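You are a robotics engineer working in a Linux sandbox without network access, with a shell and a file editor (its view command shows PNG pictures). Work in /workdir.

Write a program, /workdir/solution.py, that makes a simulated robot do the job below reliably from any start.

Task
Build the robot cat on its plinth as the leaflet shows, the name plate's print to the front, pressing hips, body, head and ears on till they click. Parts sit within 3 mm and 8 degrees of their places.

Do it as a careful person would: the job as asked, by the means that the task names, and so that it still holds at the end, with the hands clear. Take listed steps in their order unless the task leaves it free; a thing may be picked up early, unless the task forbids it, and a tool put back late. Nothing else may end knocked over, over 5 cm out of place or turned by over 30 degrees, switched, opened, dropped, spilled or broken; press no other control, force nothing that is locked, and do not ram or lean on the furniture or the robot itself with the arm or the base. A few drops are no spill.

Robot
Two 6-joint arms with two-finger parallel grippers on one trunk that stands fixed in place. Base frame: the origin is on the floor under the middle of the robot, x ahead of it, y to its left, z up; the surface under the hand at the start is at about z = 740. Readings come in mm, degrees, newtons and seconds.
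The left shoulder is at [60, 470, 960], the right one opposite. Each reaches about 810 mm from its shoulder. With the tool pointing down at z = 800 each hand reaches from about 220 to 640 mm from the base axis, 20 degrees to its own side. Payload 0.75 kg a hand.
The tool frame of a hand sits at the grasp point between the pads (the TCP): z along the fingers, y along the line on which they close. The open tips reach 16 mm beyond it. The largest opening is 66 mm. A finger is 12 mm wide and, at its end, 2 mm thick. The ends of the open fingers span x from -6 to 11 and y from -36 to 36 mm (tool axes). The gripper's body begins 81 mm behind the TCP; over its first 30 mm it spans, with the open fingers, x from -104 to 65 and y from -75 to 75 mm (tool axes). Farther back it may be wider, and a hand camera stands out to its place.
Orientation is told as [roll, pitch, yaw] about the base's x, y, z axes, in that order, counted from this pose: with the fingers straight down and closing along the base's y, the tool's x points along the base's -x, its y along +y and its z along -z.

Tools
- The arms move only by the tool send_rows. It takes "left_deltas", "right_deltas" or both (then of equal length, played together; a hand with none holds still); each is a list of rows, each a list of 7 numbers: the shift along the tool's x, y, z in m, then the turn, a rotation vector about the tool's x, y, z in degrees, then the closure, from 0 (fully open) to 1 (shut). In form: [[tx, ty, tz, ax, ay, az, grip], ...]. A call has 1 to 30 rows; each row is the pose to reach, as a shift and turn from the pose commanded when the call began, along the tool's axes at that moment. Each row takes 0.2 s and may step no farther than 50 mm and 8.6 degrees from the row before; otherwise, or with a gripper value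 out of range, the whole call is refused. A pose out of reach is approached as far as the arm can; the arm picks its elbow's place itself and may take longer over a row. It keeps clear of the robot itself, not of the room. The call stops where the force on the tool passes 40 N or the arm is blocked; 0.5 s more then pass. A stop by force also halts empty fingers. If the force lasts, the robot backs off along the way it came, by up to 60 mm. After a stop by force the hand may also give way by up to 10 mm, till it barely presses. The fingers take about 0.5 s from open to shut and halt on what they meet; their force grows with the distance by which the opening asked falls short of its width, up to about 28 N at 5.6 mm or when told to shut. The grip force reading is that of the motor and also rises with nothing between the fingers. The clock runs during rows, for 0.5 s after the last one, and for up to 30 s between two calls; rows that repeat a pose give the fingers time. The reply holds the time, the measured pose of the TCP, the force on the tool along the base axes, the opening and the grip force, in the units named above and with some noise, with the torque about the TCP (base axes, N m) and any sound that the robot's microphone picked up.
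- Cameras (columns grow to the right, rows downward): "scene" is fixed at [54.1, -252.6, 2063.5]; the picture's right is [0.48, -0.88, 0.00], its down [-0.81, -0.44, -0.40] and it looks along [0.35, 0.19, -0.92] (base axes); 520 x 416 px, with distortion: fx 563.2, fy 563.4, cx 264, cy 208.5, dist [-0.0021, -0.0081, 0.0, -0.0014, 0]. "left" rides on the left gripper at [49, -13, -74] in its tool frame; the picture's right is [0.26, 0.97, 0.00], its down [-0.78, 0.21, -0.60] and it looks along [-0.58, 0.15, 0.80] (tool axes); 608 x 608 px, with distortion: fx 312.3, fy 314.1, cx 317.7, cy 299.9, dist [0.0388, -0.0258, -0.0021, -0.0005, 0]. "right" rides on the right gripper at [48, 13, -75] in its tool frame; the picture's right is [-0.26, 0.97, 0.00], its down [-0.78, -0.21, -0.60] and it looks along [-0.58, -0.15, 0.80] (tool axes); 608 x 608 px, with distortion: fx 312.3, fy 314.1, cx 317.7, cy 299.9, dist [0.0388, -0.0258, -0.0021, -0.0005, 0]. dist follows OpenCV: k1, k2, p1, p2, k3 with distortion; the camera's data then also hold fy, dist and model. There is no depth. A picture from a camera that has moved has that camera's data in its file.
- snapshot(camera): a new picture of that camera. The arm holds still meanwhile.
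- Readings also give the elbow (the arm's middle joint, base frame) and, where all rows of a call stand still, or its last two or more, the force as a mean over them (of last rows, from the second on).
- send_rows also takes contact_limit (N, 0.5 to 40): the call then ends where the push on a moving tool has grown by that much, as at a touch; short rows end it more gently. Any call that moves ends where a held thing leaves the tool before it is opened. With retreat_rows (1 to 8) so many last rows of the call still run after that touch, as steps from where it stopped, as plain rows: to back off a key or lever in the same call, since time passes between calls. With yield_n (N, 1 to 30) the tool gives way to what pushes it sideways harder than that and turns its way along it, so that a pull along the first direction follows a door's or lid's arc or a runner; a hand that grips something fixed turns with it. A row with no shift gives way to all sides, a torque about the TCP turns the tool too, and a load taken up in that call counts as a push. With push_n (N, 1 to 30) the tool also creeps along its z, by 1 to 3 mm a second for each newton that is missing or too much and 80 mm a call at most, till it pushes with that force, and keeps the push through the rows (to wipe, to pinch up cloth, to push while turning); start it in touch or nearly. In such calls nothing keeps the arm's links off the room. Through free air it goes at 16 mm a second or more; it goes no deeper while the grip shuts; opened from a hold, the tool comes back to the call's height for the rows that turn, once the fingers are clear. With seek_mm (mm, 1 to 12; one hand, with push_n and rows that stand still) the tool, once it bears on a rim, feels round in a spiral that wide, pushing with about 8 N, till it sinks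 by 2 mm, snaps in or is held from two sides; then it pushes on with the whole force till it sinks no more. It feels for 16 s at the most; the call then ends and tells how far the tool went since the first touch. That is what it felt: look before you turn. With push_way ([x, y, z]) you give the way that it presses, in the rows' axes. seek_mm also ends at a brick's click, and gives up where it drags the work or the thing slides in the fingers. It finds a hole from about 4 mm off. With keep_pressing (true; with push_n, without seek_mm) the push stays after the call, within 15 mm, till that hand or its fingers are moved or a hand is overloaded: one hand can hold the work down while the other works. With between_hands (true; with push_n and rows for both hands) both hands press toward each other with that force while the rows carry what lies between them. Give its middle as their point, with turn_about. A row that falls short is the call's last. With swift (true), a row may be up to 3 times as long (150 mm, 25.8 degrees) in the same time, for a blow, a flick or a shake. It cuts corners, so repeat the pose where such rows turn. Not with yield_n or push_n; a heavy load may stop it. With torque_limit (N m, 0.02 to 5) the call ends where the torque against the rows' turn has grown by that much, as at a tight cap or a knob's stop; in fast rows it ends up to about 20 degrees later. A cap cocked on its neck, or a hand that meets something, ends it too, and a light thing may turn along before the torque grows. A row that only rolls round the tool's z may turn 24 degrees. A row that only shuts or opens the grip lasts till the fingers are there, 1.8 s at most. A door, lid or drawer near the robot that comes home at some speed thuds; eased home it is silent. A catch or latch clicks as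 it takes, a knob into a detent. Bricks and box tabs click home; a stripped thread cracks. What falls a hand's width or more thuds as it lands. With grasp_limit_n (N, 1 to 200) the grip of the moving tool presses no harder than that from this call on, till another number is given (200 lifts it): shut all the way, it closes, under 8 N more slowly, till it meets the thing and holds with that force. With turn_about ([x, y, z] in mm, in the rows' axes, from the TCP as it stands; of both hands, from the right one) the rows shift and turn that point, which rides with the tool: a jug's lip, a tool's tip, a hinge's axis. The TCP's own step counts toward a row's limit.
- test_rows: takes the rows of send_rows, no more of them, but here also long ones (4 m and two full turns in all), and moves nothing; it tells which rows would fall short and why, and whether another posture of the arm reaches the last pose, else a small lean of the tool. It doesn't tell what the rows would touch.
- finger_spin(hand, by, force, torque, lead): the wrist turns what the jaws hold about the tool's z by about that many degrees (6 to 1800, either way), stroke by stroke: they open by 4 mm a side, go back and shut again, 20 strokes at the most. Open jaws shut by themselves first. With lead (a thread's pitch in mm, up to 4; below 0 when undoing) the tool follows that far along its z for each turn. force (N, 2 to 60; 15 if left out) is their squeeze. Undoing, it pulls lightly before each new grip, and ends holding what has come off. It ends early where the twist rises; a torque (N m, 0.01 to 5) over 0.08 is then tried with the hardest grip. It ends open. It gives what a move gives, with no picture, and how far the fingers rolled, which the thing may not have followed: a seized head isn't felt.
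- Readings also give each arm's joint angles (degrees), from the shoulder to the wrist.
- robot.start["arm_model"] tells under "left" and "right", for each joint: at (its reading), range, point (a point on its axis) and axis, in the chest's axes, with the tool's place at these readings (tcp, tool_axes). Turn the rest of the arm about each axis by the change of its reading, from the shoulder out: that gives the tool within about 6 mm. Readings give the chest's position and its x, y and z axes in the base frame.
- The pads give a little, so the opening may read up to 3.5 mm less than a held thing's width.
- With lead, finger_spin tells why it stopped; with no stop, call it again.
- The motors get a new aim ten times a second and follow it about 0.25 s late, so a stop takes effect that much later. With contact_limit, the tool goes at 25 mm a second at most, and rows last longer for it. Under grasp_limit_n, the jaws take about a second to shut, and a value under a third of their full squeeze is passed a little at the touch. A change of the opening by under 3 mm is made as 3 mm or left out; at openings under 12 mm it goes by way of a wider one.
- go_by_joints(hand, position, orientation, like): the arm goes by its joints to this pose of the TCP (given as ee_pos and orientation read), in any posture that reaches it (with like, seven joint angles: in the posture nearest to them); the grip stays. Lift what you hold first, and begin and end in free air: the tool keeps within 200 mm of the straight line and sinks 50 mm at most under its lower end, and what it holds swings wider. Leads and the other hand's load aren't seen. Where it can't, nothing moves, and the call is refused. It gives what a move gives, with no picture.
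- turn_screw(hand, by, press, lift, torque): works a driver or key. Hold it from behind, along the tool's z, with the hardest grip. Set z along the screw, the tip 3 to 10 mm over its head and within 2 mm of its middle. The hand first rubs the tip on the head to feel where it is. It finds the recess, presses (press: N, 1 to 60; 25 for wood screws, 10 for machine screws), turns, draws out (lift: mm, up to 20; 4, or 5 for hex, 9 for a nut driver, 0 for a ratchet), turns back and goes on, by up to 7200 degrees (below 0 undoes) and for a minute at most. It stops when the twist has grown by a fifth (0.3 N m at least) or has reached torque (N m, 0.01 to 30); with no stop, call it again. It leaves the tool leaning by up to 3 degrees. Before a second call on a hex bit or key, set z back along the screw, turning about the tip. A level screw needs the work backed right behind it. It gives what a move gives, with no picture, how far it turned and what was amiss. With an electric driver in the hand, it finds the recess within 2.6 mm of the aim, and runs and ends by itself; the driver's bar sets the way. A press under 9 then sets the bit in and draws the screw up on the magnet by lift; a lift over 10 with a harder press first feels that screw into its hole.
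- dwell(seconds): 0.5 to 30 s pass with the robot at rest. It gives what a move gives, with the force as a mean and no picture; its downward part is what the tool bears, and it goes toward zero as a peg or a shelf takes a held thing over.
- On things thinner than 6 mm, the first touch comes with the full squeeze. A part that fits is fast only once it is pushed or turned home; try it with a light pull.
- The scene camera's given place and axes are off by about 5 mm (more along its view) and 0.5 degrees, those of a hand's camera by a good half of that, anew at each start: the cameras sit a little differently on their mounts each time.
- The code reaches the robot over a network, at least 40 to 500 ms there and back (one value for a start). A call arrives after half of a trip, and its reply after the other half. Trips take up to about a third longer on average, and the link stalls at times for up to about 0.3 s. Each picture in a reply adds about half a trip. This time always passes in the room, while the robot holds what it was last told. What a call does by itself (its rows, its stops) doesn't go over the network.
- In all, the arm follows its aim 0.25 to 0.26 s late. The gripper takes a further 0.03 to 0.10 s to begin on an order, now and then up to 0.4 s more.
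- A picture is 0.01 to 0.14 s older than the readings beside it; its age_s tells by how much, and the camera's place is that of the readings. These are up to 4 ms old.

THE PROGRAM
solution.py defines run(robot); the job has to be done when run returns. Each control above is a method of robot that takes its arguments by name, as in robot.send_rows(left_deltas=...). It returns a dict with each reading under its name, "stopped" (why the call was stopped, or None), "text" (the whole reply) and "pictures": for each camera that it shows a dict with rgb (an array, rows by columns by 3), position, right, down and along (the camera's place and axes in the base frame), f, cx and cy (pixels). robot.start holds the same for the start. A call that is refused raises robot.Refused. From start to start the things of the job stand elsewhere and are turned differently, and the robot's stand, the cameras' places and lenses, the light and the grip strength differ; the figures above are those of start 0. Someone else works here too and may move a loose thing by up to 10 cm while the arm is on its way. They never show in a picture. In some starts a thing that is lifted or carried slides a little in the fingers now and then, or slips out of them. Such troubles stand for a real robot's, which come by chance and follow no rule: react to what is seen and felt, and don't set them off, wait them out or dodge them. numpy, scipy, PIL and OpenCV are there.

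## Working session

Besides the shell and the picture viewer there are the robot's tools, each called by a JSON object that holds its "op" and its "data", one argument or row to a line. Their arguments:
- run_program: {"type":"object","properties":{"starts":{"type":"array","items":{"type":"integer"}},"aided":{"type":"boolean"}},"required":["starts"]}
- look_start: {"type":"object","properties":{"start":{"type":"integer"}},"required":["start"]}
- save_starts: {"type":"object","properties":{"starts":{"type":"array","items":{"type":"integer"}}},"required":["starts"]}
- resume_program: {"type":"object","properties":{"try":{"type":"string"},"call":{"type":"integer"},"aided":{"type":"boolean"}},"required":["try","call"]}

Start 0 reads:
time_s: 0.0
left_ee_pos: [268.6, 109.7, 1075.3]
left_orientation: [0.7, 0.4, -0.1]
left_contact_force: [0.3, 0.9, -0.7]
left_torque: [-0.07, 0.0, 0.0]
left_finger_gap: 66.0
left_grasp_force: 0.0
left_joint angles: [59.9, 12.1, 0.0, 71.3, 0.1, 97.3, 59.8]
left_elbow: [120.9, 365.0, 1240.9]
right_ee_pos: [321.6, -148.3, 1052.8]
right_orientation: [-0.6, 0.3, 0.0]
right_contact_force: [0.3, -0.2, 0.9]
right_torque: [0.0, 0.03, 0.01]
right_finger_gap: 66.0
right_grasp_force: 0.1
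right_joint angles: [50.9, 11.4, 0.0, 76.7, -0.1, 92.6, 50.9]
right_elbow: [134.0, -379.1, 1242.0]
chest position: [-0.1, 0.1, 960.0]
chest axes: [[1.0, -0.0002, 0.0], [0.0002, 1.0, 0.0], [0.0, 0.0, 1.0]]
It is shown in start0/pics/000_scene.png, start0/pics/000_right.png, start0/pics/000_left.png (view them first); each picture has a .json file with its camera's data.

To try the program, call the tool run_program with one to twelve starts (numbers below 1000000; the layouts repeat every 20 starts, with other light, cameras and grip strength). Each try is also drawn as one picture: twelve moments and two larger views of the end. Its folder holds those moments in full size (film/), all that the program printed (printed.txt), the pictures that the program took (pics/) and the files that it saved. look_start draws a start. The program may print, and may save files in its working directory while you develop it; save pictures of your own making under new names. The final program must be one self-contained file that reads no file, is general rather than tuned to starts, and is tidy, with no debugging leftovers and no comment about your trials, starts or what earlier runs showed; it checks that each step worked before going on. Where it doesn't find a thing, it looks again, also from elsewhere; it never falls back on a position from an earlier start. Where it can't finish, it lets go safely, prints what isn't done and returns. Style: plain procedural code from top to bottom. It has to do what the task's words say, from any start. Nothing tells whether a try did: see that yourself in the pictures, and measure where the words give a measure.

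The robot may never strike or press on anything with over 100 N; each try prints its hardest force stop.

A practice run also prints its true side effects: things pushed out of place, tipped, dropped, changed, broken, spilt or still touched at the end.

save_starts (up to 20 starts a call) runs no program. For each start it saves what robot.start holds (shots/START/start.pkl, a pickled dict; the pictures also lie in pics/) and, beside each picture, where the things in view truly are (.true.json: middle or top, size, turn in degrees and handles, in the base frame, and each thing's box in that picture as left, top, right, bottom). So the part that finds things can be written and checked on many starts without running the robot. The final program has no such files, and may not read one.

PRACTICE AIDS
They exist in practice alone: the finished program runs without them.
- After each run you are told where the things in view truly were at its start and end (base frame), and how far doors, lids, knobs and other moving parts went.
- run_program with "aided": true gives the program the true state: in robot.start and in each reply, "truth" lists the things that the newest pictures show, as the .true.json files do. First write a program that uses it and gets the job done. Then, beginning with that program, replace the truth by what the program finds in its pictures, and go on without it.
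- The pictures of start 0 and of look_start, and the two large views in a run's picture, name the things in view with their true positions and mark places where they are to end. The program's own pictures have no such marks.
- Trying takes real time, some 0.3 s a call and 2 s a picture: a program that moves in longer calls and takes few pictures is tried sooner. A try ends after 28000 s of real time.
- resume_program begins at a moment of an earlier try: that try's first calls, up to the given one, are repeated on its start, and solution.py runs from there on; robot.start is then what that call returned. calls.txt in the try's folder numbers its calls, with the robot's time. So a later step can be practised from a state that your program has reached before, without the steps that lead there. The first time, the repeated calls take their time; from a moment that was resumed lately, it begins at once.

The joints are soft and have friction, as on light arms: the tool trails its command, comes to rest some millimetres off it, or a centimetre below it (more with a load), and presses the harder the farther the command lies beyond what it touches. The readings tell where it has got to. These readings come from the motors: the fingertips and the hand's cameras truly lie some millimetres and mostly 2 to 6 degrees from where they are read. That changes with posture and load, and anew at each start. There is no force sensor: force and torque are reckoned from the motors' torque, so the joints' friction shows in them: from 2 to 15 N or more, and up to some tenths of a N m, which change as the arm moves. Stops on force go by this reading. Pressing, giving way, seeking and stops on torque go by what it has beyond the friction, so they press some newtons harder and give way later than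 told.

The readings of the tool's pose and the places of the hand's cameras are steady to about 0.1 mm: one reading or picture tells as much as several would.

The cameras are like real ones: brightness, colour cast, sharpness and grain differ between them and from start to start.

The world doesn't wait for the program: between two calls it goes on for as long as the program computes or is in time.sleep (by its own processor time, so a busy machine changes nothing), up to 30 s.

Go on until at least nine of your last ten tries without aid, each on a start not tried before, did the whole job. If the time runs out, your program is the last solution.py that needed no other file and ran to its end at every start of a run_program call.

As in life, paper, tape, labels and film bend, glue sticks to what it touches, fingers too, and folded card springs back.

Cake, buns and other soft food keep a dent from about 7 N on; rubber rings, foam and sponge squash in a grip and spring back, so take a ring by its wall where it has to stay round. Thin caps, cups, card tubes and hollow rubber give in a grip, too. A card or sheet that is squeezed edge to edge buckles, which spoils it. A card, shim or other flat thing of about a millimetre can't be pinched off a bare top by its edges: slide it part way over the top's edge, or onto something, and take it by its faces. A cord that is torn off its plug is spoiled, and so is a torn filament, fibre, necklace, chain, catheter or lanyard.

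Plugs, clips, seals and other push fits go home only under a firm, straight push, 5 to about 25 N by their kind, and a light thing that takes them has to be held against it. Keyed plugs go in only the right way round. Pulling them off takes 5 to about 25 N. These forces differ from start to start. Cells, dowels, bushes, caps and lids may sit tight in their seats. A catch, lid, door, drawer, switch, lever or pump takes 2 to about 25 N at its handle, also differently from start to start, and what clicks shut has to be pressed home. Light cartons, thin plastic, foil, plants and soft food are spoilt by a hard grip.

```bash
cd /workdir; ls -laR . | head -50; cat start0/pics/*.json; nproc; free -g; python3 -c "import cv2, scipy, numpy; print(cv2.__version__, scipy.__version__, numpy.__version__)"; pip list 2>/dev/null
```

```text
.:
total 16
drwxr-xr-x  4 agent agent 4096 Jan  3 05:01 .
drwxr-xr-x 22 root  root  4096 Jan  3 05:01 ..
drwxr-xr-x  2 agent agent 4096 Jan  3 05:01 pics
drwxr-xr-x  3 agent agent 4096 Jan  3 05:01 start0

./pics:
total 8
drwxr-xr-x 2 agent agent 4096 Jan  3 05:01 .
drwxr-xr-x 4 agent agent 4096 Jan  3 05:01 ..

./start0:
total 12
drwxr-xr-x 3 agent agent 4096 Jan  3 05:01 .
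drwxr-xr-x 4 agent agent 4096 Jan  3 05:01 ..
drwxr-xr-x 2 agent agent 4096 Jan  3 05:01 pics

./start0/pics:
total 1232
drwxr-xr-x 2 agent agent   4096 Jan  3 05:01 .
drwxr-xr-x 3 agent agent   4096 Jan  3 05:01 ..
-rw-r--r-- 1 agent agent    275 Jan  1  1970 000_left.json
-rw-r--r-- 1 agent agent 427685 Jan  1  1970 000_left.png
-rw-r--r-- 1 agent agent    279 Jan  1  1970 000_right.json
-rw-r--r-- 1 agent agent 527933 Jan  1  1970 000_right.png
-rw-r--r-- 1 agent agent    272 Jan  1  1970 000_scene.json
-rw-r--r-- 1 agent agent 282139 Jan  1  1970 000_scene.png
{"position": [221.3, 96.9, 1151.1], "right": [-0.2542, 0.9671, 0.0135], "down": [0.7805, 0.1968, 0.5935], "along": [0.5713, 0.1613, -0.8047], "f": 312.3, "cx": 317.7, "cy": 299.9, "fy": 314.1, "dist": [0.0388, -0.0258, -0.0021, -0.0005, 0], "model": "radial", "age_s": 0.051}{"position": [273.9, -135.2, 1127.4], "right": [0.2562, 0.9665, -0.0114], "down": [0.7793, -0.1996, 0.5939], "along": [0.5718, -0.1611, -0.8044], "f": 312.3, "cx": 317.7, "cy": 299.9, "fy": 314.1, "dist": [0.0388, -0.0258, -0.0021, -0.0005, 0], "model": "radial", "age_s": 0.038}{"position": [54.1, -252.6, 2063.5], "right": [0.4778, -0.8784, 0.0], "down": [-0.8052, -0.438, -0.3999], "along": [0.3513, 0.1911, -0.9166], "f": 563.2, "cx": 264.0, "cy": 208.5, "fy": 563.4, "dist": [-0.0021, -0.0081, 0.0, -0.0014, 0], "model": "radial", "age_s": 0.092}2
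               total        used        free      shared  buff/cache   available
Mem:               3           0           3           0           0           3
Swap:              0           0           0
4.12.0 1.16.1 2.3.5
```

View /workdir/start0/pics/000_scene.png

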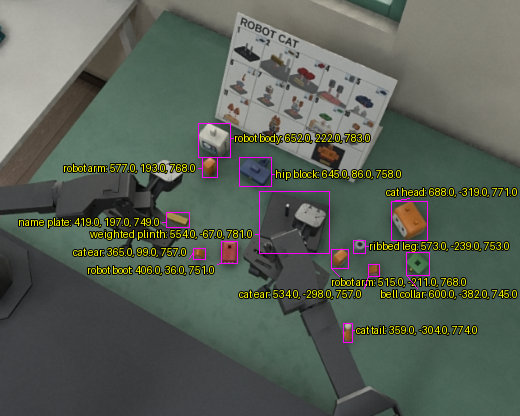

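View /workdir/start0/pics/000_right.png

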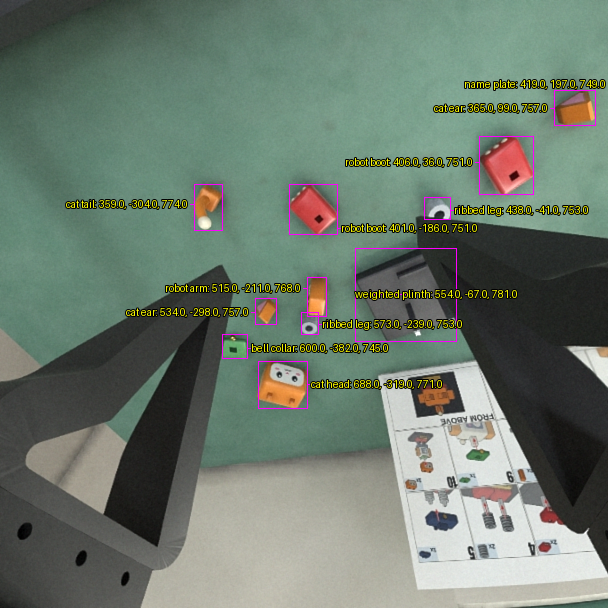

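View /workdir/start0/pics/000_left.png

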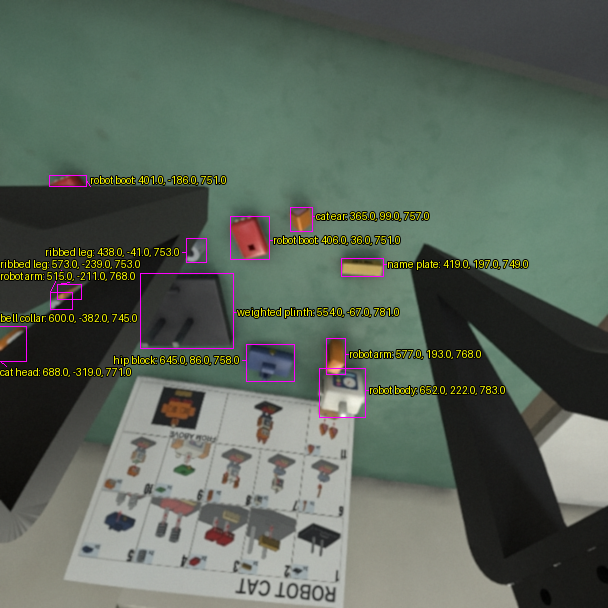

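{"op": "save_starts", "data": {
  "starts": [0,1,2,3,4,5,6,7,8,9,10,11,12,13,14,15,16,17,18,19]
}}

```text
shots/0: start.pkl, pics/000_scene.true.json, pics/000_right.true.json, pics/000_left.true.json
shots/1: start.pkl, pics/000_scene.true.json, pics/000_right.true.json, pics/000_left.true.json
shots/2: start.pkl, pics/000_scene.true.json, pics/000_right.true.json, pics/000_left.true.json
shots/3: start.pkl, pics/000_scene.true.json, pics/000_right.true.json, pics/000_left.true.json
shots/4: start.pkl, pics/000_scene.true.json, pics/000_right.true.json, pics/000_left.true.json
shots/5: start.pkl, pics/000_scene.true.json, pics/000_right.true.json, pics/000_left.true.json
shots/6: start.pkl, pics/000_scene.true.json, pics/000_right.true.json, pics/000_left.true.json
shots/7: start.pkl, pics/000_scene.true.json, pics/000_right.true.json, pics/000_left.true.json
shots/8: start.pkl, pics/000_scene.true.json, pics/000_right.true.json, pics/000_left.true.json
shots/9: start.pkl, pics/000_scene.true.json, pics/000_right.true.json, pics/000_left.true.json
shots/10: start.pkl, pics/000_scene.true.json, pics/000_right.true.json, pics/000_left.true.json
shots/11: start.pkl, pics/000_scene.true.json, pics/000_right.true.json, pics/000_left.true.json
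shots/12: start.pkl, pics/000_scene.true.json, pics/000_right.true.json, pics/000_left.true.json
shots/13: start.pkl, pics/000_scene.true.json, pics/000_right.true.json, pics/000_left.true.json
shots/14: start.pkl, pics/000_scene.true.json, pics/000_right.true.json, pics/000_left.true.json
shots/15: start.pkl, pics/000_scene.true.json, pics/000_right.true.json, pics/000_left.true.json
shots/16: start.pkl, pics/000_scene.true.json, pics/000_right.true.json, pics/000_left.true.json
shots/17: start.pkl, pics/000_scene.true.json, pics/000_right.true.json, pics/000_left.true.json
shots/18: start.pkl, pics/000_scene.true.json, pics/000_right.true.json, pics/000_left.true.json
shots/19: start.pkl, pics/000_scene.true.json, pics/000_right.true.json, pics/000_left.true.json
```

```bash
cd /workdir; ls -la shots/0 shots/0/pics; cat shots/0/pics/000_scene.true.json; echo; python3 -c "
import pickle
d=pickle.load(open('shots/0/start.pkl','rb'))
for k,v in d.items():
    if k=='pictures':
        for c,p in v.items(): print(c,{a:(b if a!='rgb' else b.shape) for a,b in p.items()})
    else: print(k,v)
"; python3 --version; which gcc g++ cc clang; python3 -c "import torch" ; python3 -c "import sklearn"; python3 -c "import matplotlib"; python3 -c "import numba"; python3 -c "import mujoco"
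```

```text
shots/0:
total 2820
drwxr-xr-x  3 agent agent    4096 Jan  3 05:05 .
drwxr-xr-x 22 agent agent    4096 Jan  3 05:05 ..
drwxr-xr-x  2 agent agent    4096 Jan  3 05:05 pics
-rw-r--r--  1 agent agent 2871907 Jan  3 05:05 start.pkl

shots/0/pics:
total 1252
drwxr-xr-x 2 agent agent   4096 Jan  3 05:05 .
drwxr-xr-x 3 agent agent   4096 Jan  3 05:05 ..
-rw-r--r-- 1 agent agent    275 Jan  1  1970 000_left.json
-rw-r--r-- 1 agent agent 426493 Jan  1  1970 000_left.png
-rw-r--r-- 1 agent agent   2497 Jan  1  1970 000_left.true.json
-rw-r--r-- 1 agent agent    279 Jan  1  1970 000_right.json
-rw-r--r-- 1 agent agent 540943 Jan  1  1970 000_right.png
-rw-r--r-- 1 agent agent   2475 Jan  1  1970 000_right.true.json
-rw-r--r-- 1 agent agent    272 Jan  1  1970 000_scene.json
-rw-r--r-- 1 agent agent 273652 Jan  1  1970 000_scene.png
-rw-r--r-- 1 agent agent   2505 Jan  1  1970 000_scene.true.json
{"time_s": 0.0, "things": [{"name": "weighted plinth", "centre": [554.0, -67.0, 781.0], "size": [150.0, 128.0, 83.0], "yaw": -77.0, "tilt": 0, "foot_top_z": [740.0, 823.0], "box": [259, 191, 329, 253]}, {"name": "robot boot", "centre": [406.0, 36.0, 751.0], "size": [36.0, 52.0, 22.0], "yaw": -63.0, "tilt": 0, "foot_top_z": [740.0, 762.0], "box": [221, 241, 237, 263]}, {"name": "ribbed leg", "centre": [438.0, -41.0, 753.0], "size": [25.0, 24.0, 26.0], "yaw": -96.0, "tilt": 0, "foot_top_z": [740.0, 766.0]}, {"name": "robot arm", "centre": [577.0, 193.0, 768.0], "size": [22.0, 28.0, 56.0], "yaw": 76.0, "tilt": 0, "foot_top_z": [740.0, 796.0], "box": [202, 157, 217, 177]}, {"name": "robot boot", "centre": [401.0, -186.0, 751.0], "size": [36.0, 52.0, 22.0], "yaw": -61.0, "tilt": 0, "foot_top_z": [740.0, 762.0]}, {"name": "ribbed leg", "centre": [573.0, -239.0, 753.0], "size": [25.0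, 24.0, 26.0], "yaw": -86.0, "tilt": 0, "foot_top_z": [740.0, 766.0], "box": [353, 240, 365, 253]}, {"name": "robot arm", "centre": [515.0, -211.0, 768.0], "size": [22.0, 28.0, 56.0], "yaw": -110.0, "tilt": 0, "foot_top_z": [740.0, 796.0], "box": [331, 249, 348, 268]}, {"name": "cat tail", "centre": [359.0, -304.0, 774.0], "size": [22.0, 29.0, 69.0], "yaw": -50.0, "tilt": 0, "foot_top_z": [740.0, 809.0], "box": [343, 323, 352, 342]}, {"name": "bell collar", "centre": [600.0, -382.0, 745.0], "size": [44.0, 48.0, 10.0], "yaw": -109.0, "tilt": 0, "foot_top_z": [740.0, 750.0], "box": [406, 252, 429, 275]}, {"name": "name plate", "centre": [419.0, 197.0, 749.0], "size": [56.0, 16.0, 18.0], "yaw": -83.0, "tilt": 0, "foot_top_z": [740.0, 758.0], "box": [166, 212, 189, 227]}, {"name": "hip block", "centre": [645.0, 86.0, 758.0], "size": [78.0, 74.0, 36.0], "yaw": -96.0, "tilt": 0, "foot_top_z": [740.0, 776.0], "box": [239, 157, 271, 186]}, {"name": "robot body", "centre": [652.0, 222.0, 783.0], "size": [82.0, 48.0, 86.0], "yaw": -91.0, "tilt": 0, "foot_top_z": [740.0, 826.0], "box": [198, 123, 230, 157]}, {"name": "cat head", "centre": [688.0, -319.0, 771.0], "size": [76.0, 52.0, 63.0], "yaw": -125.0, "tilt": 0, "foot_top_z": [740.0, 803.0], "box": [391, 201, 427, 240]}, {"name": "cat ear", "centre": [365.0, 99.0, 757.0], "size": [26.0, 18.0, 34.0], "yaw": -69.0, "tilt": 0, "foot_top_z": [740.0, 774.0], "box": [193, 248, 205, 259]}, {"name": "cat ear", "centre": [534.0, -298.0, 757.0], "size": [26.0, 18.0, 34.0], "yaw": -67.0, "tilt": 0, "foot_top_z": [740.0, 774.0], "box": [368, 264, 379, 276]}]}
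stopped None
text time_s: 0.0
left_ee_pos: [268.6, 109.7, 1075.3]
left_orientation: [0.7, 0.4, -0.1]
left_contact_force: [0.3, 0.9, -0.7]
left_torque: [-0.07, 0.0, 0.0]
left_finger_gap: 66.0
left_grasp_force: 0.0
left_joint angles: [59.9, 12.1, 0.0, 71.3, 0.1, 97.3, 59.8]
left_elbow: [120.9, 365.0, 1240.9]
right_ee_pos: [321.6, -148.3, 1052.8]
right_orientation: [-0.6, 0.3, 0.0]
right_contact_force: [0.3, -0.2, 0.9]
right_torque: [0.0, 0.03, 0.01]
right_finger_gap: 66.0
right_grasp_force: 0.1
right_joint angles: [50.9, 11.4, 0.0, 76.7, -0.1, 92.6, 50.9]
right_elbow: [134.0, -379.1, 1242.0]
chest position: [-0.1, 0.1, 960.0]
chest axes: [[1.0, -0.0002, 0.0], [0.0002, 1.0, 0.0], [0.0, 0.0, 1.0]]
time_s 0.0
left_ee_pos [268.6, 109.7, 1075.3]
left_orientation [0.7, 0.4, -0.1]
left_contact_force [0.3, 0.9, -0.7]
left_torque [-0.07, 0.0, 0.0]
left_finger_gap 66.0
left_grasp_force 0.0
left_joint angles [59.9, 12.1, 0.0, 71.3, 0.1, 97.3, 59.8]
left_elbow [120.9, 365.0, 1240.9]
right_ee_pos [321.6, -148.3, 1052.8]
right_orientation [-0.6, 0.3, 0.0]
right_contact_force [0.3, -0.2, 0.9]
right_torque [0.0, 0.03, 0.01]
right_finger_gap 66.0
right_grasp_force 0.1
right_joint angles [50.9, 11.4, 0.0, 76.7, -0.1, 92.6, 50.9]
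right_elbow [134.0, -379.1, 1242.0]
chest position [-0.1, 0.1, 960.0]
chest axes [[1.0, -0.0002, 0.0], [0.0002, 1.0, 0.0], [0.0, 0.0, 1.0]]
scene {'position': array([  54.1, -252.6, 2063.5]), 'right': array([ 0.4778, -0.8784,  0.    ]), 'down': array([-0.8052, -0.438 , -0.3999]), 'along': array([ 0.3513,  0.1911, -0.9166]), 'f': 563.2, 'cx': 264.0, 'cy': 208.5, 'fy': 563.4, 'dist': array([-0.0021, -0.0081,  0.    , -0.0014,  0.    ]), 'model': 'radial', 'age_s': 0.092, 'rgb': (416, 520, 3)}
right {'position': array([ 273.9, -135.2, 1127.4]), 'right': array([ 0.2562,  0.9665, -0.0114]), 'down': array([ 0.7793, -0.1996,  0.5939]), 'along': array([ 0.5718, -0.1611, -0.8044]), 'f': 312.3, 'cx': 317.7, 'cy': 299.9, 'fy': 314.1, 'dist': array([ 0.0388, -0.0258, -0.0021, -0.0005,  0.    ]), 'model': 'radial', 'age_s': 0.038, 'rgb': (608, 608, 3)}
left {'position': array([ 221.3,   96.9, 1151.1]), 'right': array([-0.2542,  0.9671,  0.0135]), 'down': array([0.7805, 0.1968, 0.5935]), 'along': array([ 0.5713,  0.1613, -0.8047]), 'f': 312.3, 'cx': 317.7, 'cy': 299.9, 'fy': 314.1, 'dist': array([ 0.0388, -0.0258, -0.0021, -0.0005,  0.    ]), 'model': 'radial', 'age_s': 0.051, 'rgb': (608, 608, 3)}
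arm_model {'left': {'at': [59.91, 12.12, 0.0, 71.34, 0.07, 97.34, 59.82], 'range': [[-175.0, 175.0], [-104.0, 70.0], [0.0, 0.0], [2.0, 178.0], [-175.0, 175.0], [-105.0, 126.0], [-175.0, 175.0]], 'point': [[60.0, 470.0, -48.1], [60.0, 470.0, 0.0], [60.0, 470.0, 0.0], [120.8, 365.1, 280.8], [220.4, 193.2, 303.6], [270.2, 107.2, 315.0], [269.4, 108.4, 210.3]], 'axis': [[0.0, 0.0, -1.0], [0.8653, 0.5013, 0.0], [0.0, 0.0, 0.0], [0.8653, 0.5013, 0.0], [-0.4981, 0.8596, -0.1139], [0.8653, 0.5012, -0.0012], [0.008, -0.0115, 0.9999]], 'slides': [False, False, False, False, False, False, False], 'tcp': [268.7, 109.5, 115.3], 'tool_axes': [[-1.0, 0.0009, 0.0072], [0.001, 0.9999, 0.0115], [-0.0072, 0.0115, -0.9999]]}, 'right': {'at': [50.93, 11.35, 0.0, 76.73, -0.08, 92.63, 50.85], 'range': [[-175.0, 175.0], [-104.0, 70.0], [0.0, 0.0], [2.0, 178.0], [-175.0, 175.0], [-105.0, 126.0], [-175.0, 175.0]], 'point': [[60.0, -470.0, -48.0], [60.0, -470.0, 0.0], [60.0, -470.0, 0.0], [134.0, -378.8, 282.4], [260.0, -223.6, 289.1], [323.0, -146.0, 292.4], [322.3, -147.1, 187.7]], 'axis': [[0.0, 0.0, 1.0], [-0.7764, 0.6302, 0.0], [0.0, 0.0, 0.0], [-0.7764, 0.6302, 0.0], [0.6299, 0.776, 0.0334], [-0.7764, 0.6302, -0.0013], [-0.0069, -0.0106, -0.9999]], 'slides': [False, False, False, False, False, False, False], 'tcp': [321.7, -148.1, 92.7], 'tool_axes': [[-1.0, -0.0005, 0.0061], [-0.0006, 0.9999, -0.0106], [-0.0061, -0.0106, -0.9999]]}}
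Python 3.13.15which: no gcc in (/usr/local/sbin:/usr/local/bin:/usr/sbin:/usr/bin:/sbin:/bin)
which: no g++ in (/usr/local/sbin:/usr/local/bin:/usr/sbin:/usr/bin:/sbin:/bin)
which: no cc in (/usr/local/sbin:/usr/local/bin:/usr/sbin:/usr/bin:/sbin:/bin)
which: no clang in (/usr/local/sbin:/usr/local/bin:/usr/sbin:/usr/bin:/sbin:/bin)
Traceback (most recent call last):
  File "<string>", line 1, in <module>
    import torch
ModuleNotFoundError: No module named 'torch'
Traceback (most recent call last):
  File "<string>", line 1, in <module>
    import sklearn
ModuleNotFoundError: No module named 'sklearn'
Traceback (most recent call last):
  File "<string>", line 1, in <module>
    import matplotlib
ModuleNotFoundError: No module named 'matplotlib'
Traceback (most recent call last):
  File "<string>", line 1, in <module>
    import numba
ModuleNotFoundError: No module named 'numba'
```

```bash
cd /workdir; mkdir -p dev view; cat > dev/lay.py <<'E'
import json,pickle,numpy as np,cv2
for s in range(20):
    T={}
    for c in ['scene','left','right']:
        for t in json.load(open(f'shots/{s}/pics/000_{c}.true.json'))['things']:
            T[(t['name'],tuple(t['centre']))]=t
    d=pickle.load(open(f'shots/{s}/start.pkl','rb'))
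    print('START',s,len(T),d['left_ee_pos'],d['right_ee_pos'],d['chest position'],d['pictures']['scene']['position'],d['pictures']['scene']['f'],d['pictures']['scene']['rgb'].shape,d['pictures']['left']['f'],d['pictures']['left']['rgb'].shape, d['arm_model']['left']['point'][1])
    for k,t in sorted(T.items()):
        print('   ',t['name'],t['centre'],t['size'],t['yaw'],t['tilt'],t['foot_top_z'],[x for x in t if x not in('name','centre','size','yaw','tilt','foot_top_z','box')])
ims=[cv2.imread(f'shots/{s}/pics/000_scene.png') for s in range(20)]
ims=[cv2.resize(i,(520,416)) for i in ims]
cv2.imwrite('view/sc0.png',np.vstack([np.hstack(ims[i*3:i*3+3]) for i in range(3)]))
cv2.imwrite('view/sc1.png',np.vstack([np.hstack(ims[8+i*3:8+i*3+3]) for i in range(4)]))
E
python3 dev/lay.py > view/lay.txt; grep START view/lay.txt; sed -n 17,80p view/lay.txt; grep plinth view/lay.txt
```

```text
START 0 15 [268.6, 109.7, 1075.3] [321.6, -148.3, 1052.8] [-0.1, 0.1, 960.0] [  54.1 -252.6 2063.5] 563.2 (416, 520, 3) 312.3 (608, 608, 3) [60.0, 470.0, 0.0]
START 1 15 [336.9, 108.3, 1013.5] [422.8, -305.7, 985.8] [-0.1, -0.0, 960.0] [ 283.   -95.8 1836.2] 479.5 (416, 520, 3) 312.3 (608, 608, 3) [60.0, 470.0, 0.0]
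START 2 15 [347.6, 695.4, 1066.5] [353.5, -222.5, 1076.2] [-0.1, 0.0, 959.9] [ 144.7  328.9 2258.9] 563.2 (416, 520, 3) 312.3 (608, 608, 3) [60.0, 470.0, 0.0]
START 3 15 [340.3, 98.9, 988.5] [365.4, -204.3, 1032.4] [-0.1, -0.0, 960.0] [ 185.3  755.1 1919.5] 563.2 (416, 520, 3) 312.3 (608, 608, 3) [60.0, 470.0, 0.0]
START 4 15 [342.4, 89.3, 991.6] [354.9, -222.0, 1053.0] [-0.1, -0.1, 959.9] [ 241.6  155.9 1848.1] 425.3 (416, 520, 3) 312.3 (608, 608, 3) [60.0, 470.0, 0.0]
START 5 15 [345.6, 78.6, 1010.4] [325.8, -139.3, 1062.7] [0.1, -0.0, 959.9] [ 326.5 -162.2 1759.8] 492.5 (416, 520, 3) 312.3 (608, 608, 3) [60.0, 470.0, 0.0]
START 6 15 [338.4, 104.3, 996.1] [319.3, -153.2, 1021.0] [-0.2, 0.0, 959.9] [ 318.7 -239.1 1798.6] 417.6 (416, 520, 3) 312.3 (608, 608, 3) [60.0, 470.0, 0.0]
START 7 15 [283.6, 61.2, 1046.2] [362.8, -207.7, 1001.8] [0.0, -0.1, 959.9] [ 258.6  221.9 1830.9] 402.0 (416, 520, 3) 312.3 (608, 608, 3) [60.0, 470.0, 0.0]
START 8 15 [266.0, 117.2, 1079.0] [353.4, -224.3, 1070.3] [0.1, -0.2, 960.0] [ 388.4  710.2 1511.6] 518.8 (416, 520, 3) 312.3 (608, 608, 3) [60.0, 470.0, 0.0]
START 9 15 [332.3, 122.3, 986.9] [318.2, -157.1, 1083.5] [-0.1, -0.0, 960.1] [ 211.6  123.  1848.6] 477.6 (416, 520, 3) 312.3 (608, 608, 3) [60.0, 470.0, 0.0]
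START 10 15 [347.0, 71.0, 1005.6] [425.2, -233.3, 986.3] [0.0, -0.1, 960.1] [ 150.7  200.8 2155. ] 563.2 (416, 520, 3) 312.3 (608, 608, 3) [60.0, 470.0, 0.0]
START 11 15 [349.2, 60.2, 990.2] [346.0, -234.7, 1060.3] [0.0, 0.0, 960.1] [ 205.8 -372.4 2073.2] 563.2 (416, 520, 3) 312.3 (608, 608, 3) [60.0, 470.0, 0.0]
START 12 15 [347.9, 66.1, 1000.6] [371.7, -192.4, 1030.1] [0.1, 0.0, 959.9] [ 263.9   73.9 1820.4] 460.5 (416, 520, 3) 312.3 (608, 608, 3) [60.0, 470.0, 0.0]
START 13 15 [341.3, 95.4, 1045.2] [392.2, -295.0, 979.0] [0.0, 0.3, 960.0] [ 141.7  682.9 1398.6] 478.6 (416, 520, 3) 312.3 (608, 608, 3) [60.0, 470.0, 0.0]
START 14 15 [329.4, 130.7, 1037.1] [376.1, -181.9, 988.3] [-0.0, -0.0, 960.2] [ 319.5 -283.4 1723.1] 413.5 (416, 520, 3) 312.3 (608, 608, 3) [60.0, 470.0, 0.0]
START 15 15 [282.5, 67.6, 1061.1] [371.3, -192.3, 1006.9] [-0.2, -0.1, 959.8] [  86.8  -16.7 2197. ] 563.2 (416, 520, 3) 312.3 (608, 608, 3) [60.0, 470.0, 0.0]
START 16 15 [330.0, 129.0, 997.9] [370.9, -193.7, 1028.8] [-0.2, -0.0, 960.0] [ 233.2 -150.3 1838.1] 472.8 (416, 520, 3) 312.3 (608, 608, 3) [60.0, 470.0, 0.0]
START 17 15 [339.8, 101.4, 1034.8] [404.8, -265.0, 996.8] [0.0, 0.0, 960.0] [ 124.7   14.  2141.9] 563.2 (416, 520, 3) 312.3 (608, 608, 3) [60.0, 470.0, 0.0]
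START 18 15 [327.2, 136.1, 1016.7] [358.6, -215.1, 1059.5] [-0.1, -0.1, 960.0] [ 131.7  663.4 1949.4] 563.2 (416, 520, 3) 312.3 (608, 608, 3) [60.0, 470.0, 0.0]
START 19 15 [282.1, 69.3, 1059.3] [347.9, -232.1, 1011.6] [-0.0, 0.1, 960.1] [ 163.7   50.4 2114.9] 563.2 (416, 520, 3) 312.3 (608, 608, 3) [60.0, 470.0, 0.0]
START 1 15 [336.9, 108.3, 1013.5] [422.8, -305.7, 985.8] [-0.1, -0.0, 960.0] [ 283.   -95.8 1836.2] 479.5 (416, 520, 3) 312.3 (608, 608, 3) [60.0, 470.0, 0.0]
    bell collar [687.0, -396.0, 745.0] [44.0, 48.0, 10.0] -76.0 0 [740.0, 750.0] []
    cat ear [340.0, 50.0, 757.0] [26.0, 18.0, 34.0] -122.0 0 [740.0, 774.0] []
    cat ear [440.0, -218.0, 757.0] [26.0, 18.0, 34.0] -79.0 0 [740.0, 774.0] []
    cat head [684.0, -285.0, 771.0] [76.0, 52.0, 63.0] -110.0 0 [740.0, 803.0] []
    cat tail [423.0, -353.0, 774.0] [22.0, 29.0, 69.0] -90.0 0 [740.0, 809.0] []
    hip block [694.0, 89.0, 758.0] [78.0, 74.0, 36.0] -86.0 0 [740.0, 776.0] []
    name plate [418.0, 238.0, 749.0] [56.0, 16.0, 18.0] -122.0 0 [740.0, 758.0] []
    ribbed leg [564.0, 46.0, 753.0] [25.0, 24.0, 26.0] -105.0 0 [740.0, 766.0] []
    ribbed leg [608.0, -236.0, 753.0] [25.0, 24.0, 26.0] -88.0 0 [740.0, 766.0] []
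    robot arm [465.0, 43.0, 768.0] [22.0, 28.0, 56.0] 61.0 0 [740.0, 796.0] []
    robot arm [584.0, -312.0, 768.0] [22.0, 28.0, 56.0] -88.0 0 [740.0, 796.0] []
    robot body [565.0, 234.0, 783.0] [82.0, 48.0, 86.0] -75.0 0 [740.0, 826.0] []
    robot boot [465.0, -51.0, 751.0] [36.0, 52.0, 22.0] -90.0 0 [740.0, 762.0] []
    robot boot [498.0, -251.0, 751.0] [36.0, 52.0, 22.0] -53.0 0 [740.0, 762.0] []
    weighted plinth [615.0, -105.0, 781.0] [150.0, 128.0, 83.0] -63.0 0 [740.0, 823.0] []
START 2 15 [347.6, 695.4, 1066.5] [353.5, -222.5, 1076.2] [-0.1, 0.0, 959.9] [ 144.7  328.9 2258.9] 563.2 (416, 520, 3) 312.3 (608, 608, 3) [60.0, 470.0, 0.0]
    bell collar [569.0, -373.0, 745.0] [44.0, 48.0, 10.0] -92.0 0 [740.0, 750.0] []
    cat ear [417.0, -289.0, 757.0] [26.0, 18.0, 34.0] -86.0 0 [740.0, 774.0] []
    cat ear [495.0, 207.0, 757.0] [26.0, 18.0, 34.0] -103.0 0 [740.0, 774.0] []
    cat head [673.0, -257.0, 771.0] [76.0, 52.0, 63.0] -130.0 0 [740.0, 803.0] []
    cat tail [564.0, -290.0, 774.0] [22.0, 29.0, 69.0] -41.0 0 [740.0, 809.0] []
    hip block [642.0, 161.0, 758.0] [78.0, 74.0, 36.0] -86.0 0 [740.0, 776.0] []
    name plate [423.0, 156.0, 749.0] [56.0, 16.0, 18.0] -86.0 0 [740.0, 758.0] []
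    ribbed leg [568.0, -177.0, 753.0] [25.0, 24.0, 26.0] -56.0 0 [740.0, 766.0] []
    ribbed leg [651.0, 67.0, 753.0] [25.0, 24.0, 26.0] -107.0 0 [740.0, 766.0] []
    robot arm [512.0, -262.0, 768.0] [22.0, 28.0, 56.0] -71.0 0 [740.0, 796.0] []
    robot arm [564.0, 168.0, 768.0] [22.0, 28.0, 56.0] 66.0 0 [740.0, 796.0] []
    robot body [643.0, 276.0, 783.0] [82.0, 48.0, 86.0] -76.0 0 [740.0, 826.0] []
    robot boot [396.0, 69.0, 751.0] [36.0, 52.0, 22.0] -102.0 0 [740.0, 762.0] []
    robot boot [438.0, -133.0, 751.0] [36.0, 52.0, 22.0] -82.0 0 [740.0, 762.0] []
    weighted plinth [574.0, -42.0, 781.0] [150.0, 128.0, 83.0] -94.0 0 [740.0, 823.0] []
START 3 15 [340.3, 98.9, 988.5] [365.4, -204.3, 1032.4] [-0.1, -0.0, 960.0] [ 185.3  755.1 1919.5] 563.2 (416, 520, 3) 312.3 (608, 608, 3) [60.0, 470.0, 0.0]
    bell collar [580.0, -380.0, 745.0] [44.0, 48.0, 10.0] -106.0 0 [740.0, 750.0] []
    cat ear [385.0, -225.0, 757.0] [26.0, 18.0, 34.0] -106.0 0 [740.0, 774.0] []
    cat ear [404.0, 112.0, 757.0] [26.0, 18.0, 34.0] -114.0 0 [740.0, 774.0] []
    cat head [674.0, -337.0, 771.0] [76.0, 52.0, 63.0] -71.0 0 [740.0, 803.0] []
    cat tail [417.0, -328.0, 774.0] [22.0, 29.0, 69.0] -73.0 0 [740.0, 809.0] []
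    hip block [659.0, 97.0, 758.0] [78.0, 74.0, 36.0] -80.0 0 [740.0, 776.0] []
    name plate [482.0, 256.0, 749.0] [56.0, 16.0, 18.0] -96.0 0 [740.0, 758.0] []
    ribbed leg [447.0, -28.0, 753.0] [25.0, 24.0, 26.0] -92.0 0 [740.0, 766.0] []
    ribbed leg [528.0, -231.0, 753.0] [25.0, 24.0, 26.0] -114.0 0 [740.0, 766.0] []
    robot arm [465.0, -229.0, 768.0] [22.0, 28.0, 56.0] -86.0 0 [740.0, 796.0] []
    robot arm [544.0, 142.0, 768.0] [22.0, 28.0, 56.0] 93.0 0 [740.0, 796.0] []
    robot body [544.0, 242.0, 783.0] [82.0, 48.0, 86.0] -77.0 0 [740.0, 826.0] []
    robot boot [453.0, -119.0, 751.0] [36.0, 52.0, 22.0] -94.0 0 [740.0, 762.0] []
    robot boot [457.0, 49.0, 751.0] [36.0, 52.0, 22.0] -68.0 0 [740.0, 762.0] []
    weighted plinth [612.0, -62.0, 781.0] [150.0, 128.0, 83.0] -56.0 0 [740.0, 823.0] []
START 4 15 [342.4, 89.3, 991.6] [354.9, -222.0, 1053.0] [-0.1, -0.1, 959.9] [ 241.6  155.9 1848.1] 425.3 (416, 520, 3) 312.3 (608, 608, 3) [60.0, 470.0, 0.0]
    bell collar [631.0, -383.0, 745.0] [44.0, 48.0, 10.0] -96.0 0 [740.0, 750.0] []
    cat ear [395.0, 157.0, 757.0] [26.0, 18.0, 34.0] -61.0 0 [740.0, 774.0] []
    cat ear [510.0, -298.0, 757.0] [26.0, 18.0, 34.0] -121.0 0 [740.0, 774.0] []
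    cat head [672.0, -268.0, 771.0] [76.0, 52.0, 63.0] -68.0 0 [740.0, 803.0] []
    cat tail [367.0, -382.0, 774.0] [22.0, 29.0, 69.0] -51.0 0 [740.0, 809.0] []
    hip block [671.0, 120.0, 758.0] [78.0, 74.0, 36.0] -95.0 0 [740.0, 776.0] []
    name plate [370.0, 227.0, 749.0] [56.0, 16.0, 18.0] -62.0 0 [740.0, 758.0] []
    ribbed leg [511.0, 104.0, 753.0] [25.0, 24.0, 26.0] -89.0 0 [740.0, 766.0] []
    ribbed leg [533.0, -208.0, 753.0] [25.0, 24.0, 26.0] -82.0 0 [740.0, 766.0] []
    robot arm [473.0, -237.0, 768.0] [22.0, 28.0, 56.0] -65.0 0 [740.0, 796.0] []
    robot arm [525.0, 150.0, 768.0] [22.0, 28.0, 56.0] 88.0 0 [740.0, 796.0] []
    robot body [576.0, 260.0, 783.0] [82.0, 48.0, 86.0] -60.0 0 [740.0, 826.0] []
    robot boot [377.0, -181.0, 751.0] [36.0, 52.0, 22.0] -125.0 0 [740.0, 762.0] []
    robot boot [416.0, 15.0, 751.0] [36.0, 52.0, 22.0] -86.0 0 [740.0, 762.0] []
    weighted plinth [583.0, -60.0, 781.0] [150.0, 128.0, 83.0] -69.0 0 [740.0, 823.0] []
    weighted plinth [554.0, -67.0, 781.0] [150.0, 128.0, 83.0] -77.0 0 [740.0, 823.0] []
    weighted plinth [615.0, -105.0, 781.0] [150.0, 128.0, 83.0] -63.0 0 [740.0, 823.0] []
    weighted plinth [574.0, -42.0, 781.0] [150.0, 128.0, 83.0] -94.0 0 [740.0, 823.0] []
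    weighted plinth [612.0, -62.0, 781.0] [150.0, 128.0, 83.0] -56.0 0 [740.0, 823.0] []
    weighted plinth [583.0, -60.0, 781.0] [150.0, 128.0, 83.0] -69.0 0 [740.0, 823.0] []
    weighted plinth [595.0, -58.0, 781.0] [150.0, 128.0, 83.0] -112.0 0 [740.0, 823.0] []
    weighted plinth [575.0, -65.0, 781.0] [150.0, 128.0, 83.0] -80.0 0 [740.0, 823.0] []
    weighted plinth [581.0, -126.0, 781.0] [150.0, 128.0, 83.0] -90.0 0 [740.0, 823.0] []
    weighted plinth [604.0, -71.0, 781.0] [150.0, 128.0, 83.0] -73.0 0 [740.0, 823.0] []
    weighted plinth [579.0, -79.0, 781.0] [150.0, 128.0, 83.0] -123.0 0 [740.0, 823.0] []
    weighted plinth [583.0, -81.0, 781.0] [150.0, 128.0, 83.0] -101.0 0 [740.0, 823.0] []
    weighted plinth [570.0, -75.0, 781.0] [150.0, 128.0, 83.0] -77.0 0 [740.0, 823.0] []
    weighted plinth [620.0, -99.0, 781.0] [150.0, 128.0, 83.0] -113.0 0 [740.0, 823.0] []
    weighted plinth [536.0, -87.0, 781.0] [150.0, 128.0, 83.0] -86.0 0 [740.0, 823.0] []
    weighted plinth [617.0, -91.0, 781.0] [150.0, 128.0, 83.0] -72.0 0 [740.0, 823.0] []
    weighted plinth [564.0, -72.0, 781.0] [150.0, 128.0, 83.0] -75.0 0 [740.0, 823.0] []
    weighted plinth [538.0, -104.0, 781.0] [150.0, 128.0, 83.0] -69.0 0 [740.0, 823.0] []
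    weighted plinth [553.0, -66.0, 781.0] [150.0, 128.0, 83.0] -112.0 0 [740.0, 823.0] []
    weighted plinth [617.0, -66.0, 781.0] [150.0, 128.0, 83.0] -82.0 0 [740.0, 823.0] []
    weighted plinth [577.0, -92.0, 781.0] [150.0, 128.0, 83.0] -117.0 0 [740.0, 823.0] []
```

View /workdir/view/sc0.png

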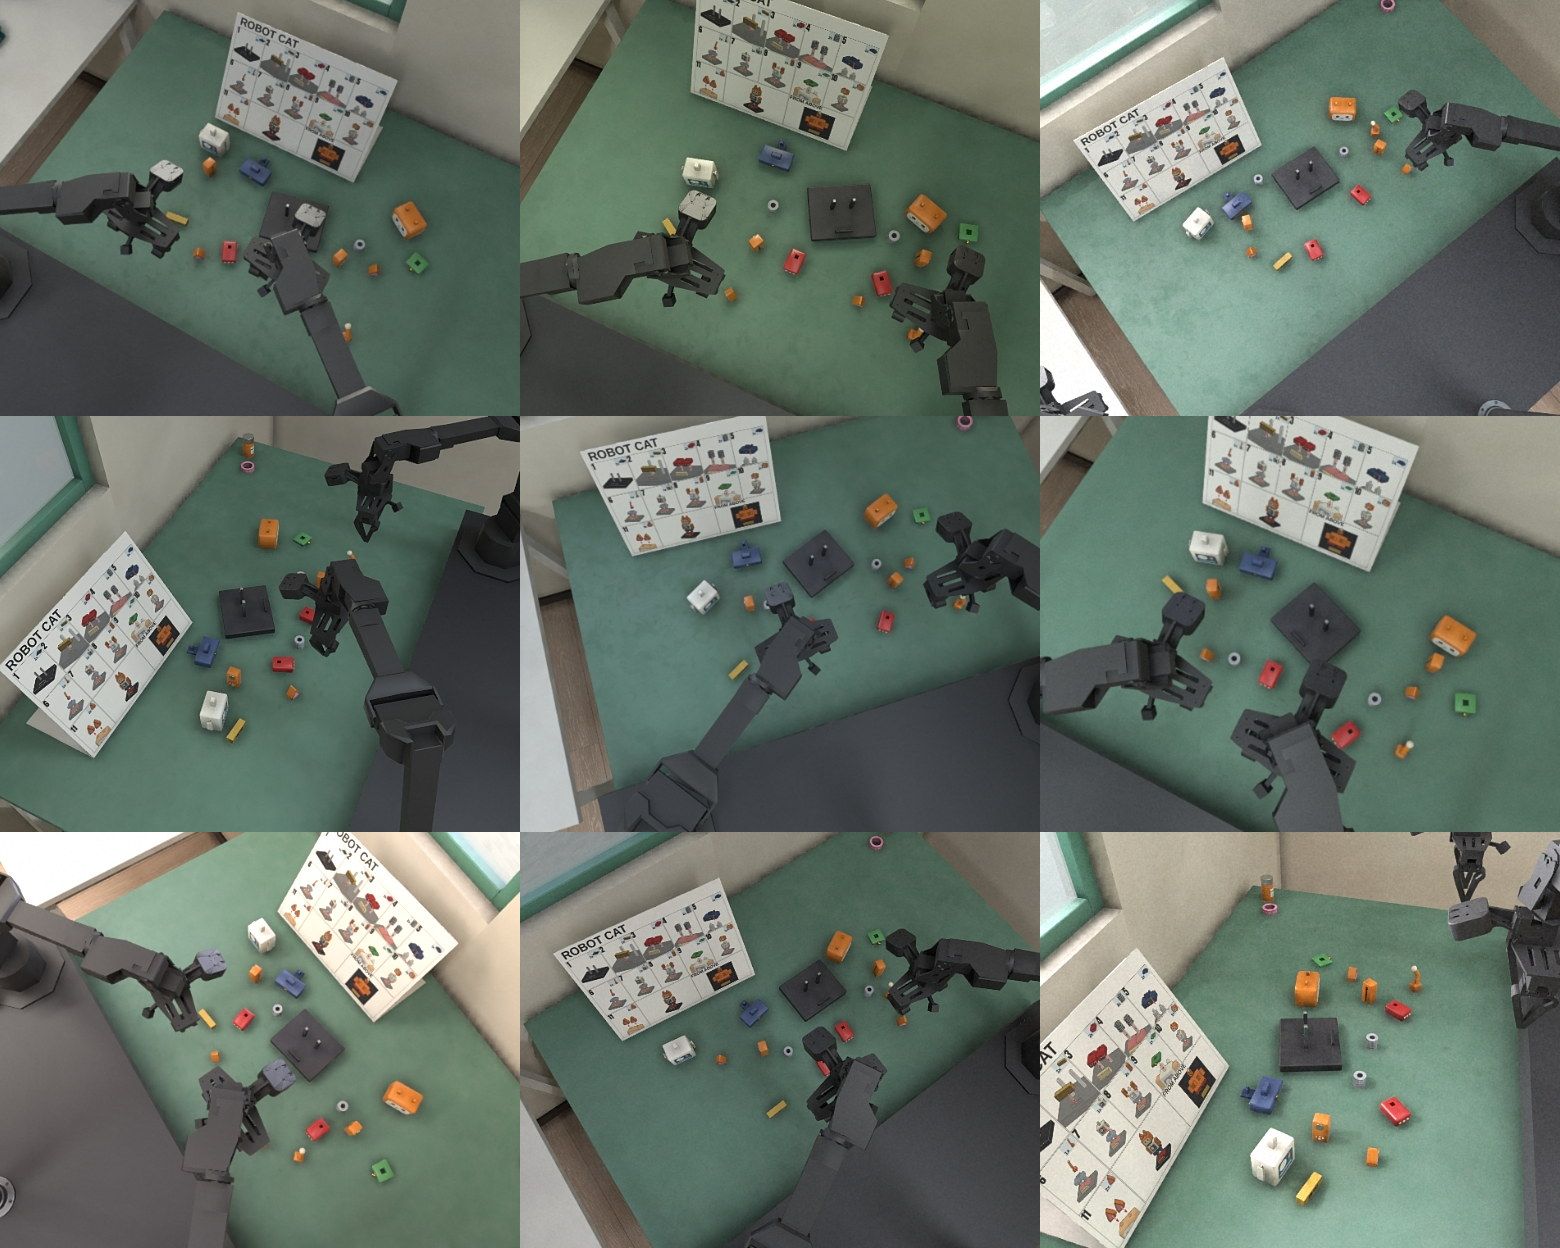

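```bash
cd /workdir; cat > dev/lay2.py <<'E'
import json,pickle,numpy as np,cv2,collections
A=collections.defaultdict(list)
L={}
for s in range(20):
    T={}
    for c in ['scene','left','right']:
        for t in json.load(open(f'shots/{s}/pics/000_{c}.true.json'))['things']:
            T[(t['name'],-t['centre'][1])]=t
    seen=collections.Counter()
    L[s]={}
    for k,t in sorted(T.items()):
        n=t['name']+str(seen[t['name']]); seen[t['name']]+=1
        A[n].append(t['centre'][:2]+[t['yaw']]+t['size'])
        L[s][n]=t['centre'][:2]+[t['yaw']]
for n,a in A.items():
    a=np.array(a); print(n,a.min(0),a.max(0))
json.dump(L,open('dev/layouts.json','w'))
print(A['name plate0'])
E
python3 dev/lay2.py
```

```text
bell collar0 [ 548. -427. -109.   44.   48.   10.] [ 687. -289.  -44.   44.   48.   10.]
cat ear0 [ 340.   30. -128.   26.   18.   34.] [563. 207. -61.  26.  18.  34.]
cat ear1 [ 344. -360. -127.   26.   18.   34.] [ 613. -202.  -58.   26.   18.   34.]
cat head0 [ 640. -337. -130.   76.   52.   63.] [ 739. -237.  -60.   76.   52.   63.]
cat tail0 [ 359. -398.  -96.   22.   29.   69.] [ 567. -284.  -34.   22.   29.   69.]
hip block0 [ 636.   54. -105.   78.   74.   36.] [694. 161. -68.  78.  74.  36.]
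name plate0 [ 361.  123. -126.   56.   16.   18.] [590. 274. -62.  56.  16.  18.]
ribbed leg0 [ 428.  -41. -127.   25.   24.   26.] [651. 114. -65.  25.  24.  26.]
ribbed leg1 [ 456. -267. -119.   25.   24.   26.] [ 660. -105.  -53.   25.   24.   26.]
robot arm0 [440.  43.  57.  22.  28.  56.] [589. 193. 118.  22.  28.  56.]
robot arm1 [ 429. -318. -123.   22.   28.   56.] [ 636. -174.  -65.   22.   28.   56.]
robot body0 [ 544.  214. -121.   82.   48.   86.] [687. 283. -60.  82.  48.  86.]
robot boot0 [ 370.  -64. -133.   36.   52.   22.] [505.  83. -61.  36.  52.  22.]
robot boot1 [ 348. -257. -128.   36.   52.   22.] [ 498. -107.  -53.   36.   52.   22.]
weighted plinth0 [ 536. -126. -123.  150.  128.   83.] [620. -42. -56. 150. 128.  83.]
[[419.0, 197.0, -83.0, 56.0, 16.0, 18.0], [418.0, 238.0, -122.0, 56.0, 16.0, 18.0], [423.0, 156.0, -86.0, 56.0, 16.0, 18.0], [482.0, 256.0, -96.0, 56.0, 16.0, 18.0], [370.0, 227.0, -62.0, 56.0, 16.0, 18.0], [538.0, 261.0, -109.0, 56.0, 16.0, 18.0], [392.0, 135.0, -83.0, 56.0, 16.0, 18.0], [365.0, 158.0, -88.0, 56.0, 16.0, 18.0], [512.0, 266.0, -107.0, 56.0, 16.0, 18.0], [361.0, 123.0, -126.0, 56.0, 16.0, 18.0], [381.0, 238.0, -74.0, 56.0, 16.0, 18.0], [430.0, 134.0, -69.0, 56.0, 16.0, 18.0], [478.0, 212.0, -112.0, 56.0, 16.0, 18.0], [391.0, 166.0, -87.0, 56.0, 16.0, 18.0], [554.0, 274.0, -77.0, 56.0, 16.0, 18.0], [396.0, 217.0, -96.0, 56.0, 16.0, 18.0], [363.0, 187.0, -100.0, 56.0, 16.0, 18.0], [533.0, 171.0, -63.0, 56.0, 16.0, 18.0], [367.0, 147.0, -122.0, 56.0, 16.0, 18.0], [590.0, 221.0, -66.0, 56.0, 16.0, 18.0]]
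```

{"op": "look_start", "data": {
  "start": 2
}}

```text
time_s: 0.0
left_ee_pos: [347.6, 695.4, 1066.5]
left_orientation: [-1.3, 1.8, 0.0]
left_contact_force: [-0.4, -0.2, 0.3]
left_torque: [-0.04, -0.01, -0.02]
left_finger_gap: 65.9
left_grasp_force: 0.0
left_joint angles: [-38.0, 2.6, 0.0, 85.6, -0.1, 94.0, -38.0]
left_elbow: [117.9, 515.0, 1256.9]
right_ee_pos: [353.5, -222.5, 1076.2]
right_orientation: [-0.4, 0.6, 0.1]
right_contact_force: [0.0, 0.0, 0.6]
right_torque: [0.02, -0.03, 0.0]
right_finger_gap: 65.9
right_grasp_force: 0.0
right_joint angles: [40.0, 5.3, 0.0, 80.3, 0.2, 95.1, 39.9]
right_elbow: [126.9, -413.9, 1252.9]
chest position: [-0.1, 0.0, 959.9]
chest axes: [[1.0, -0.0002, 0.0], [0.0002, 1.0, 0.0], [0.0, 0.0, 1.0]]
pictures: runs/002_start2/pics/000_scene.png, runs/002_start2/pics/000_right.png, runs/002_start2/pics/000_left.png
```

View /workdir/runs/002_start2/pics/000_right.png

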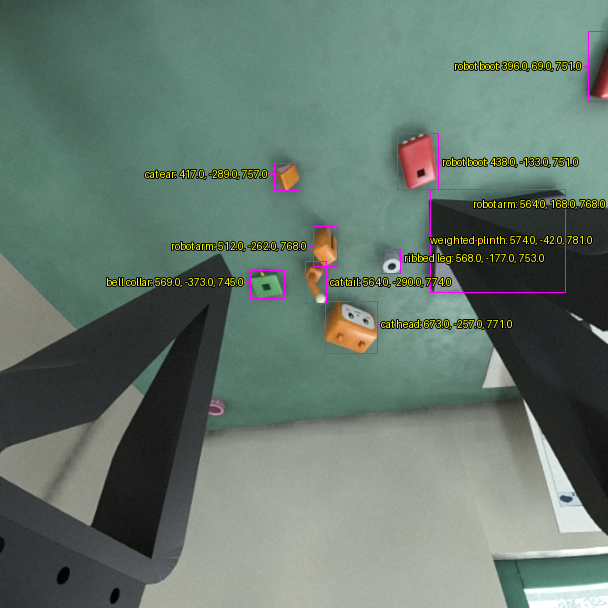

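```bash
cd /workdir; cat > dev/leaf.py <<'E'
import pickle,numpy as np
d=pickle.load(open('shots/0/start.pkl','rb'))
def ray(p,u,v):
    r=p['right']*(u-p['cx'])/p['f']+p['down']*(v-p['cy'])/p['fy']+p['along']; return p['position'],r/np.linalg.norm(r)
def tri(rs):
    A=sum(np.eye(3)-np.outer(r,r) for o,r in rs); b=sum((np.eye(3)-np.outer(r,r))@o for o,r in rs); return np.linalg.solve(A,b)
S=d['pictures']['scene'];L=d['pictures']['left']
for a,b in [((237,13),(341,606)),((397,79),(65,579)),((354,181),(136,377))]:
    print(tri([ray(S,*a),ray(L,*b)]))
E
python3 dev/leaf.py
```

```text
[ 854.55535199  279.23983612 1037.57751579]
[ 894.96715166 -126.90906401 1010.76149089]
[ 755.77121246 -130.32820681  744.34774616]
```

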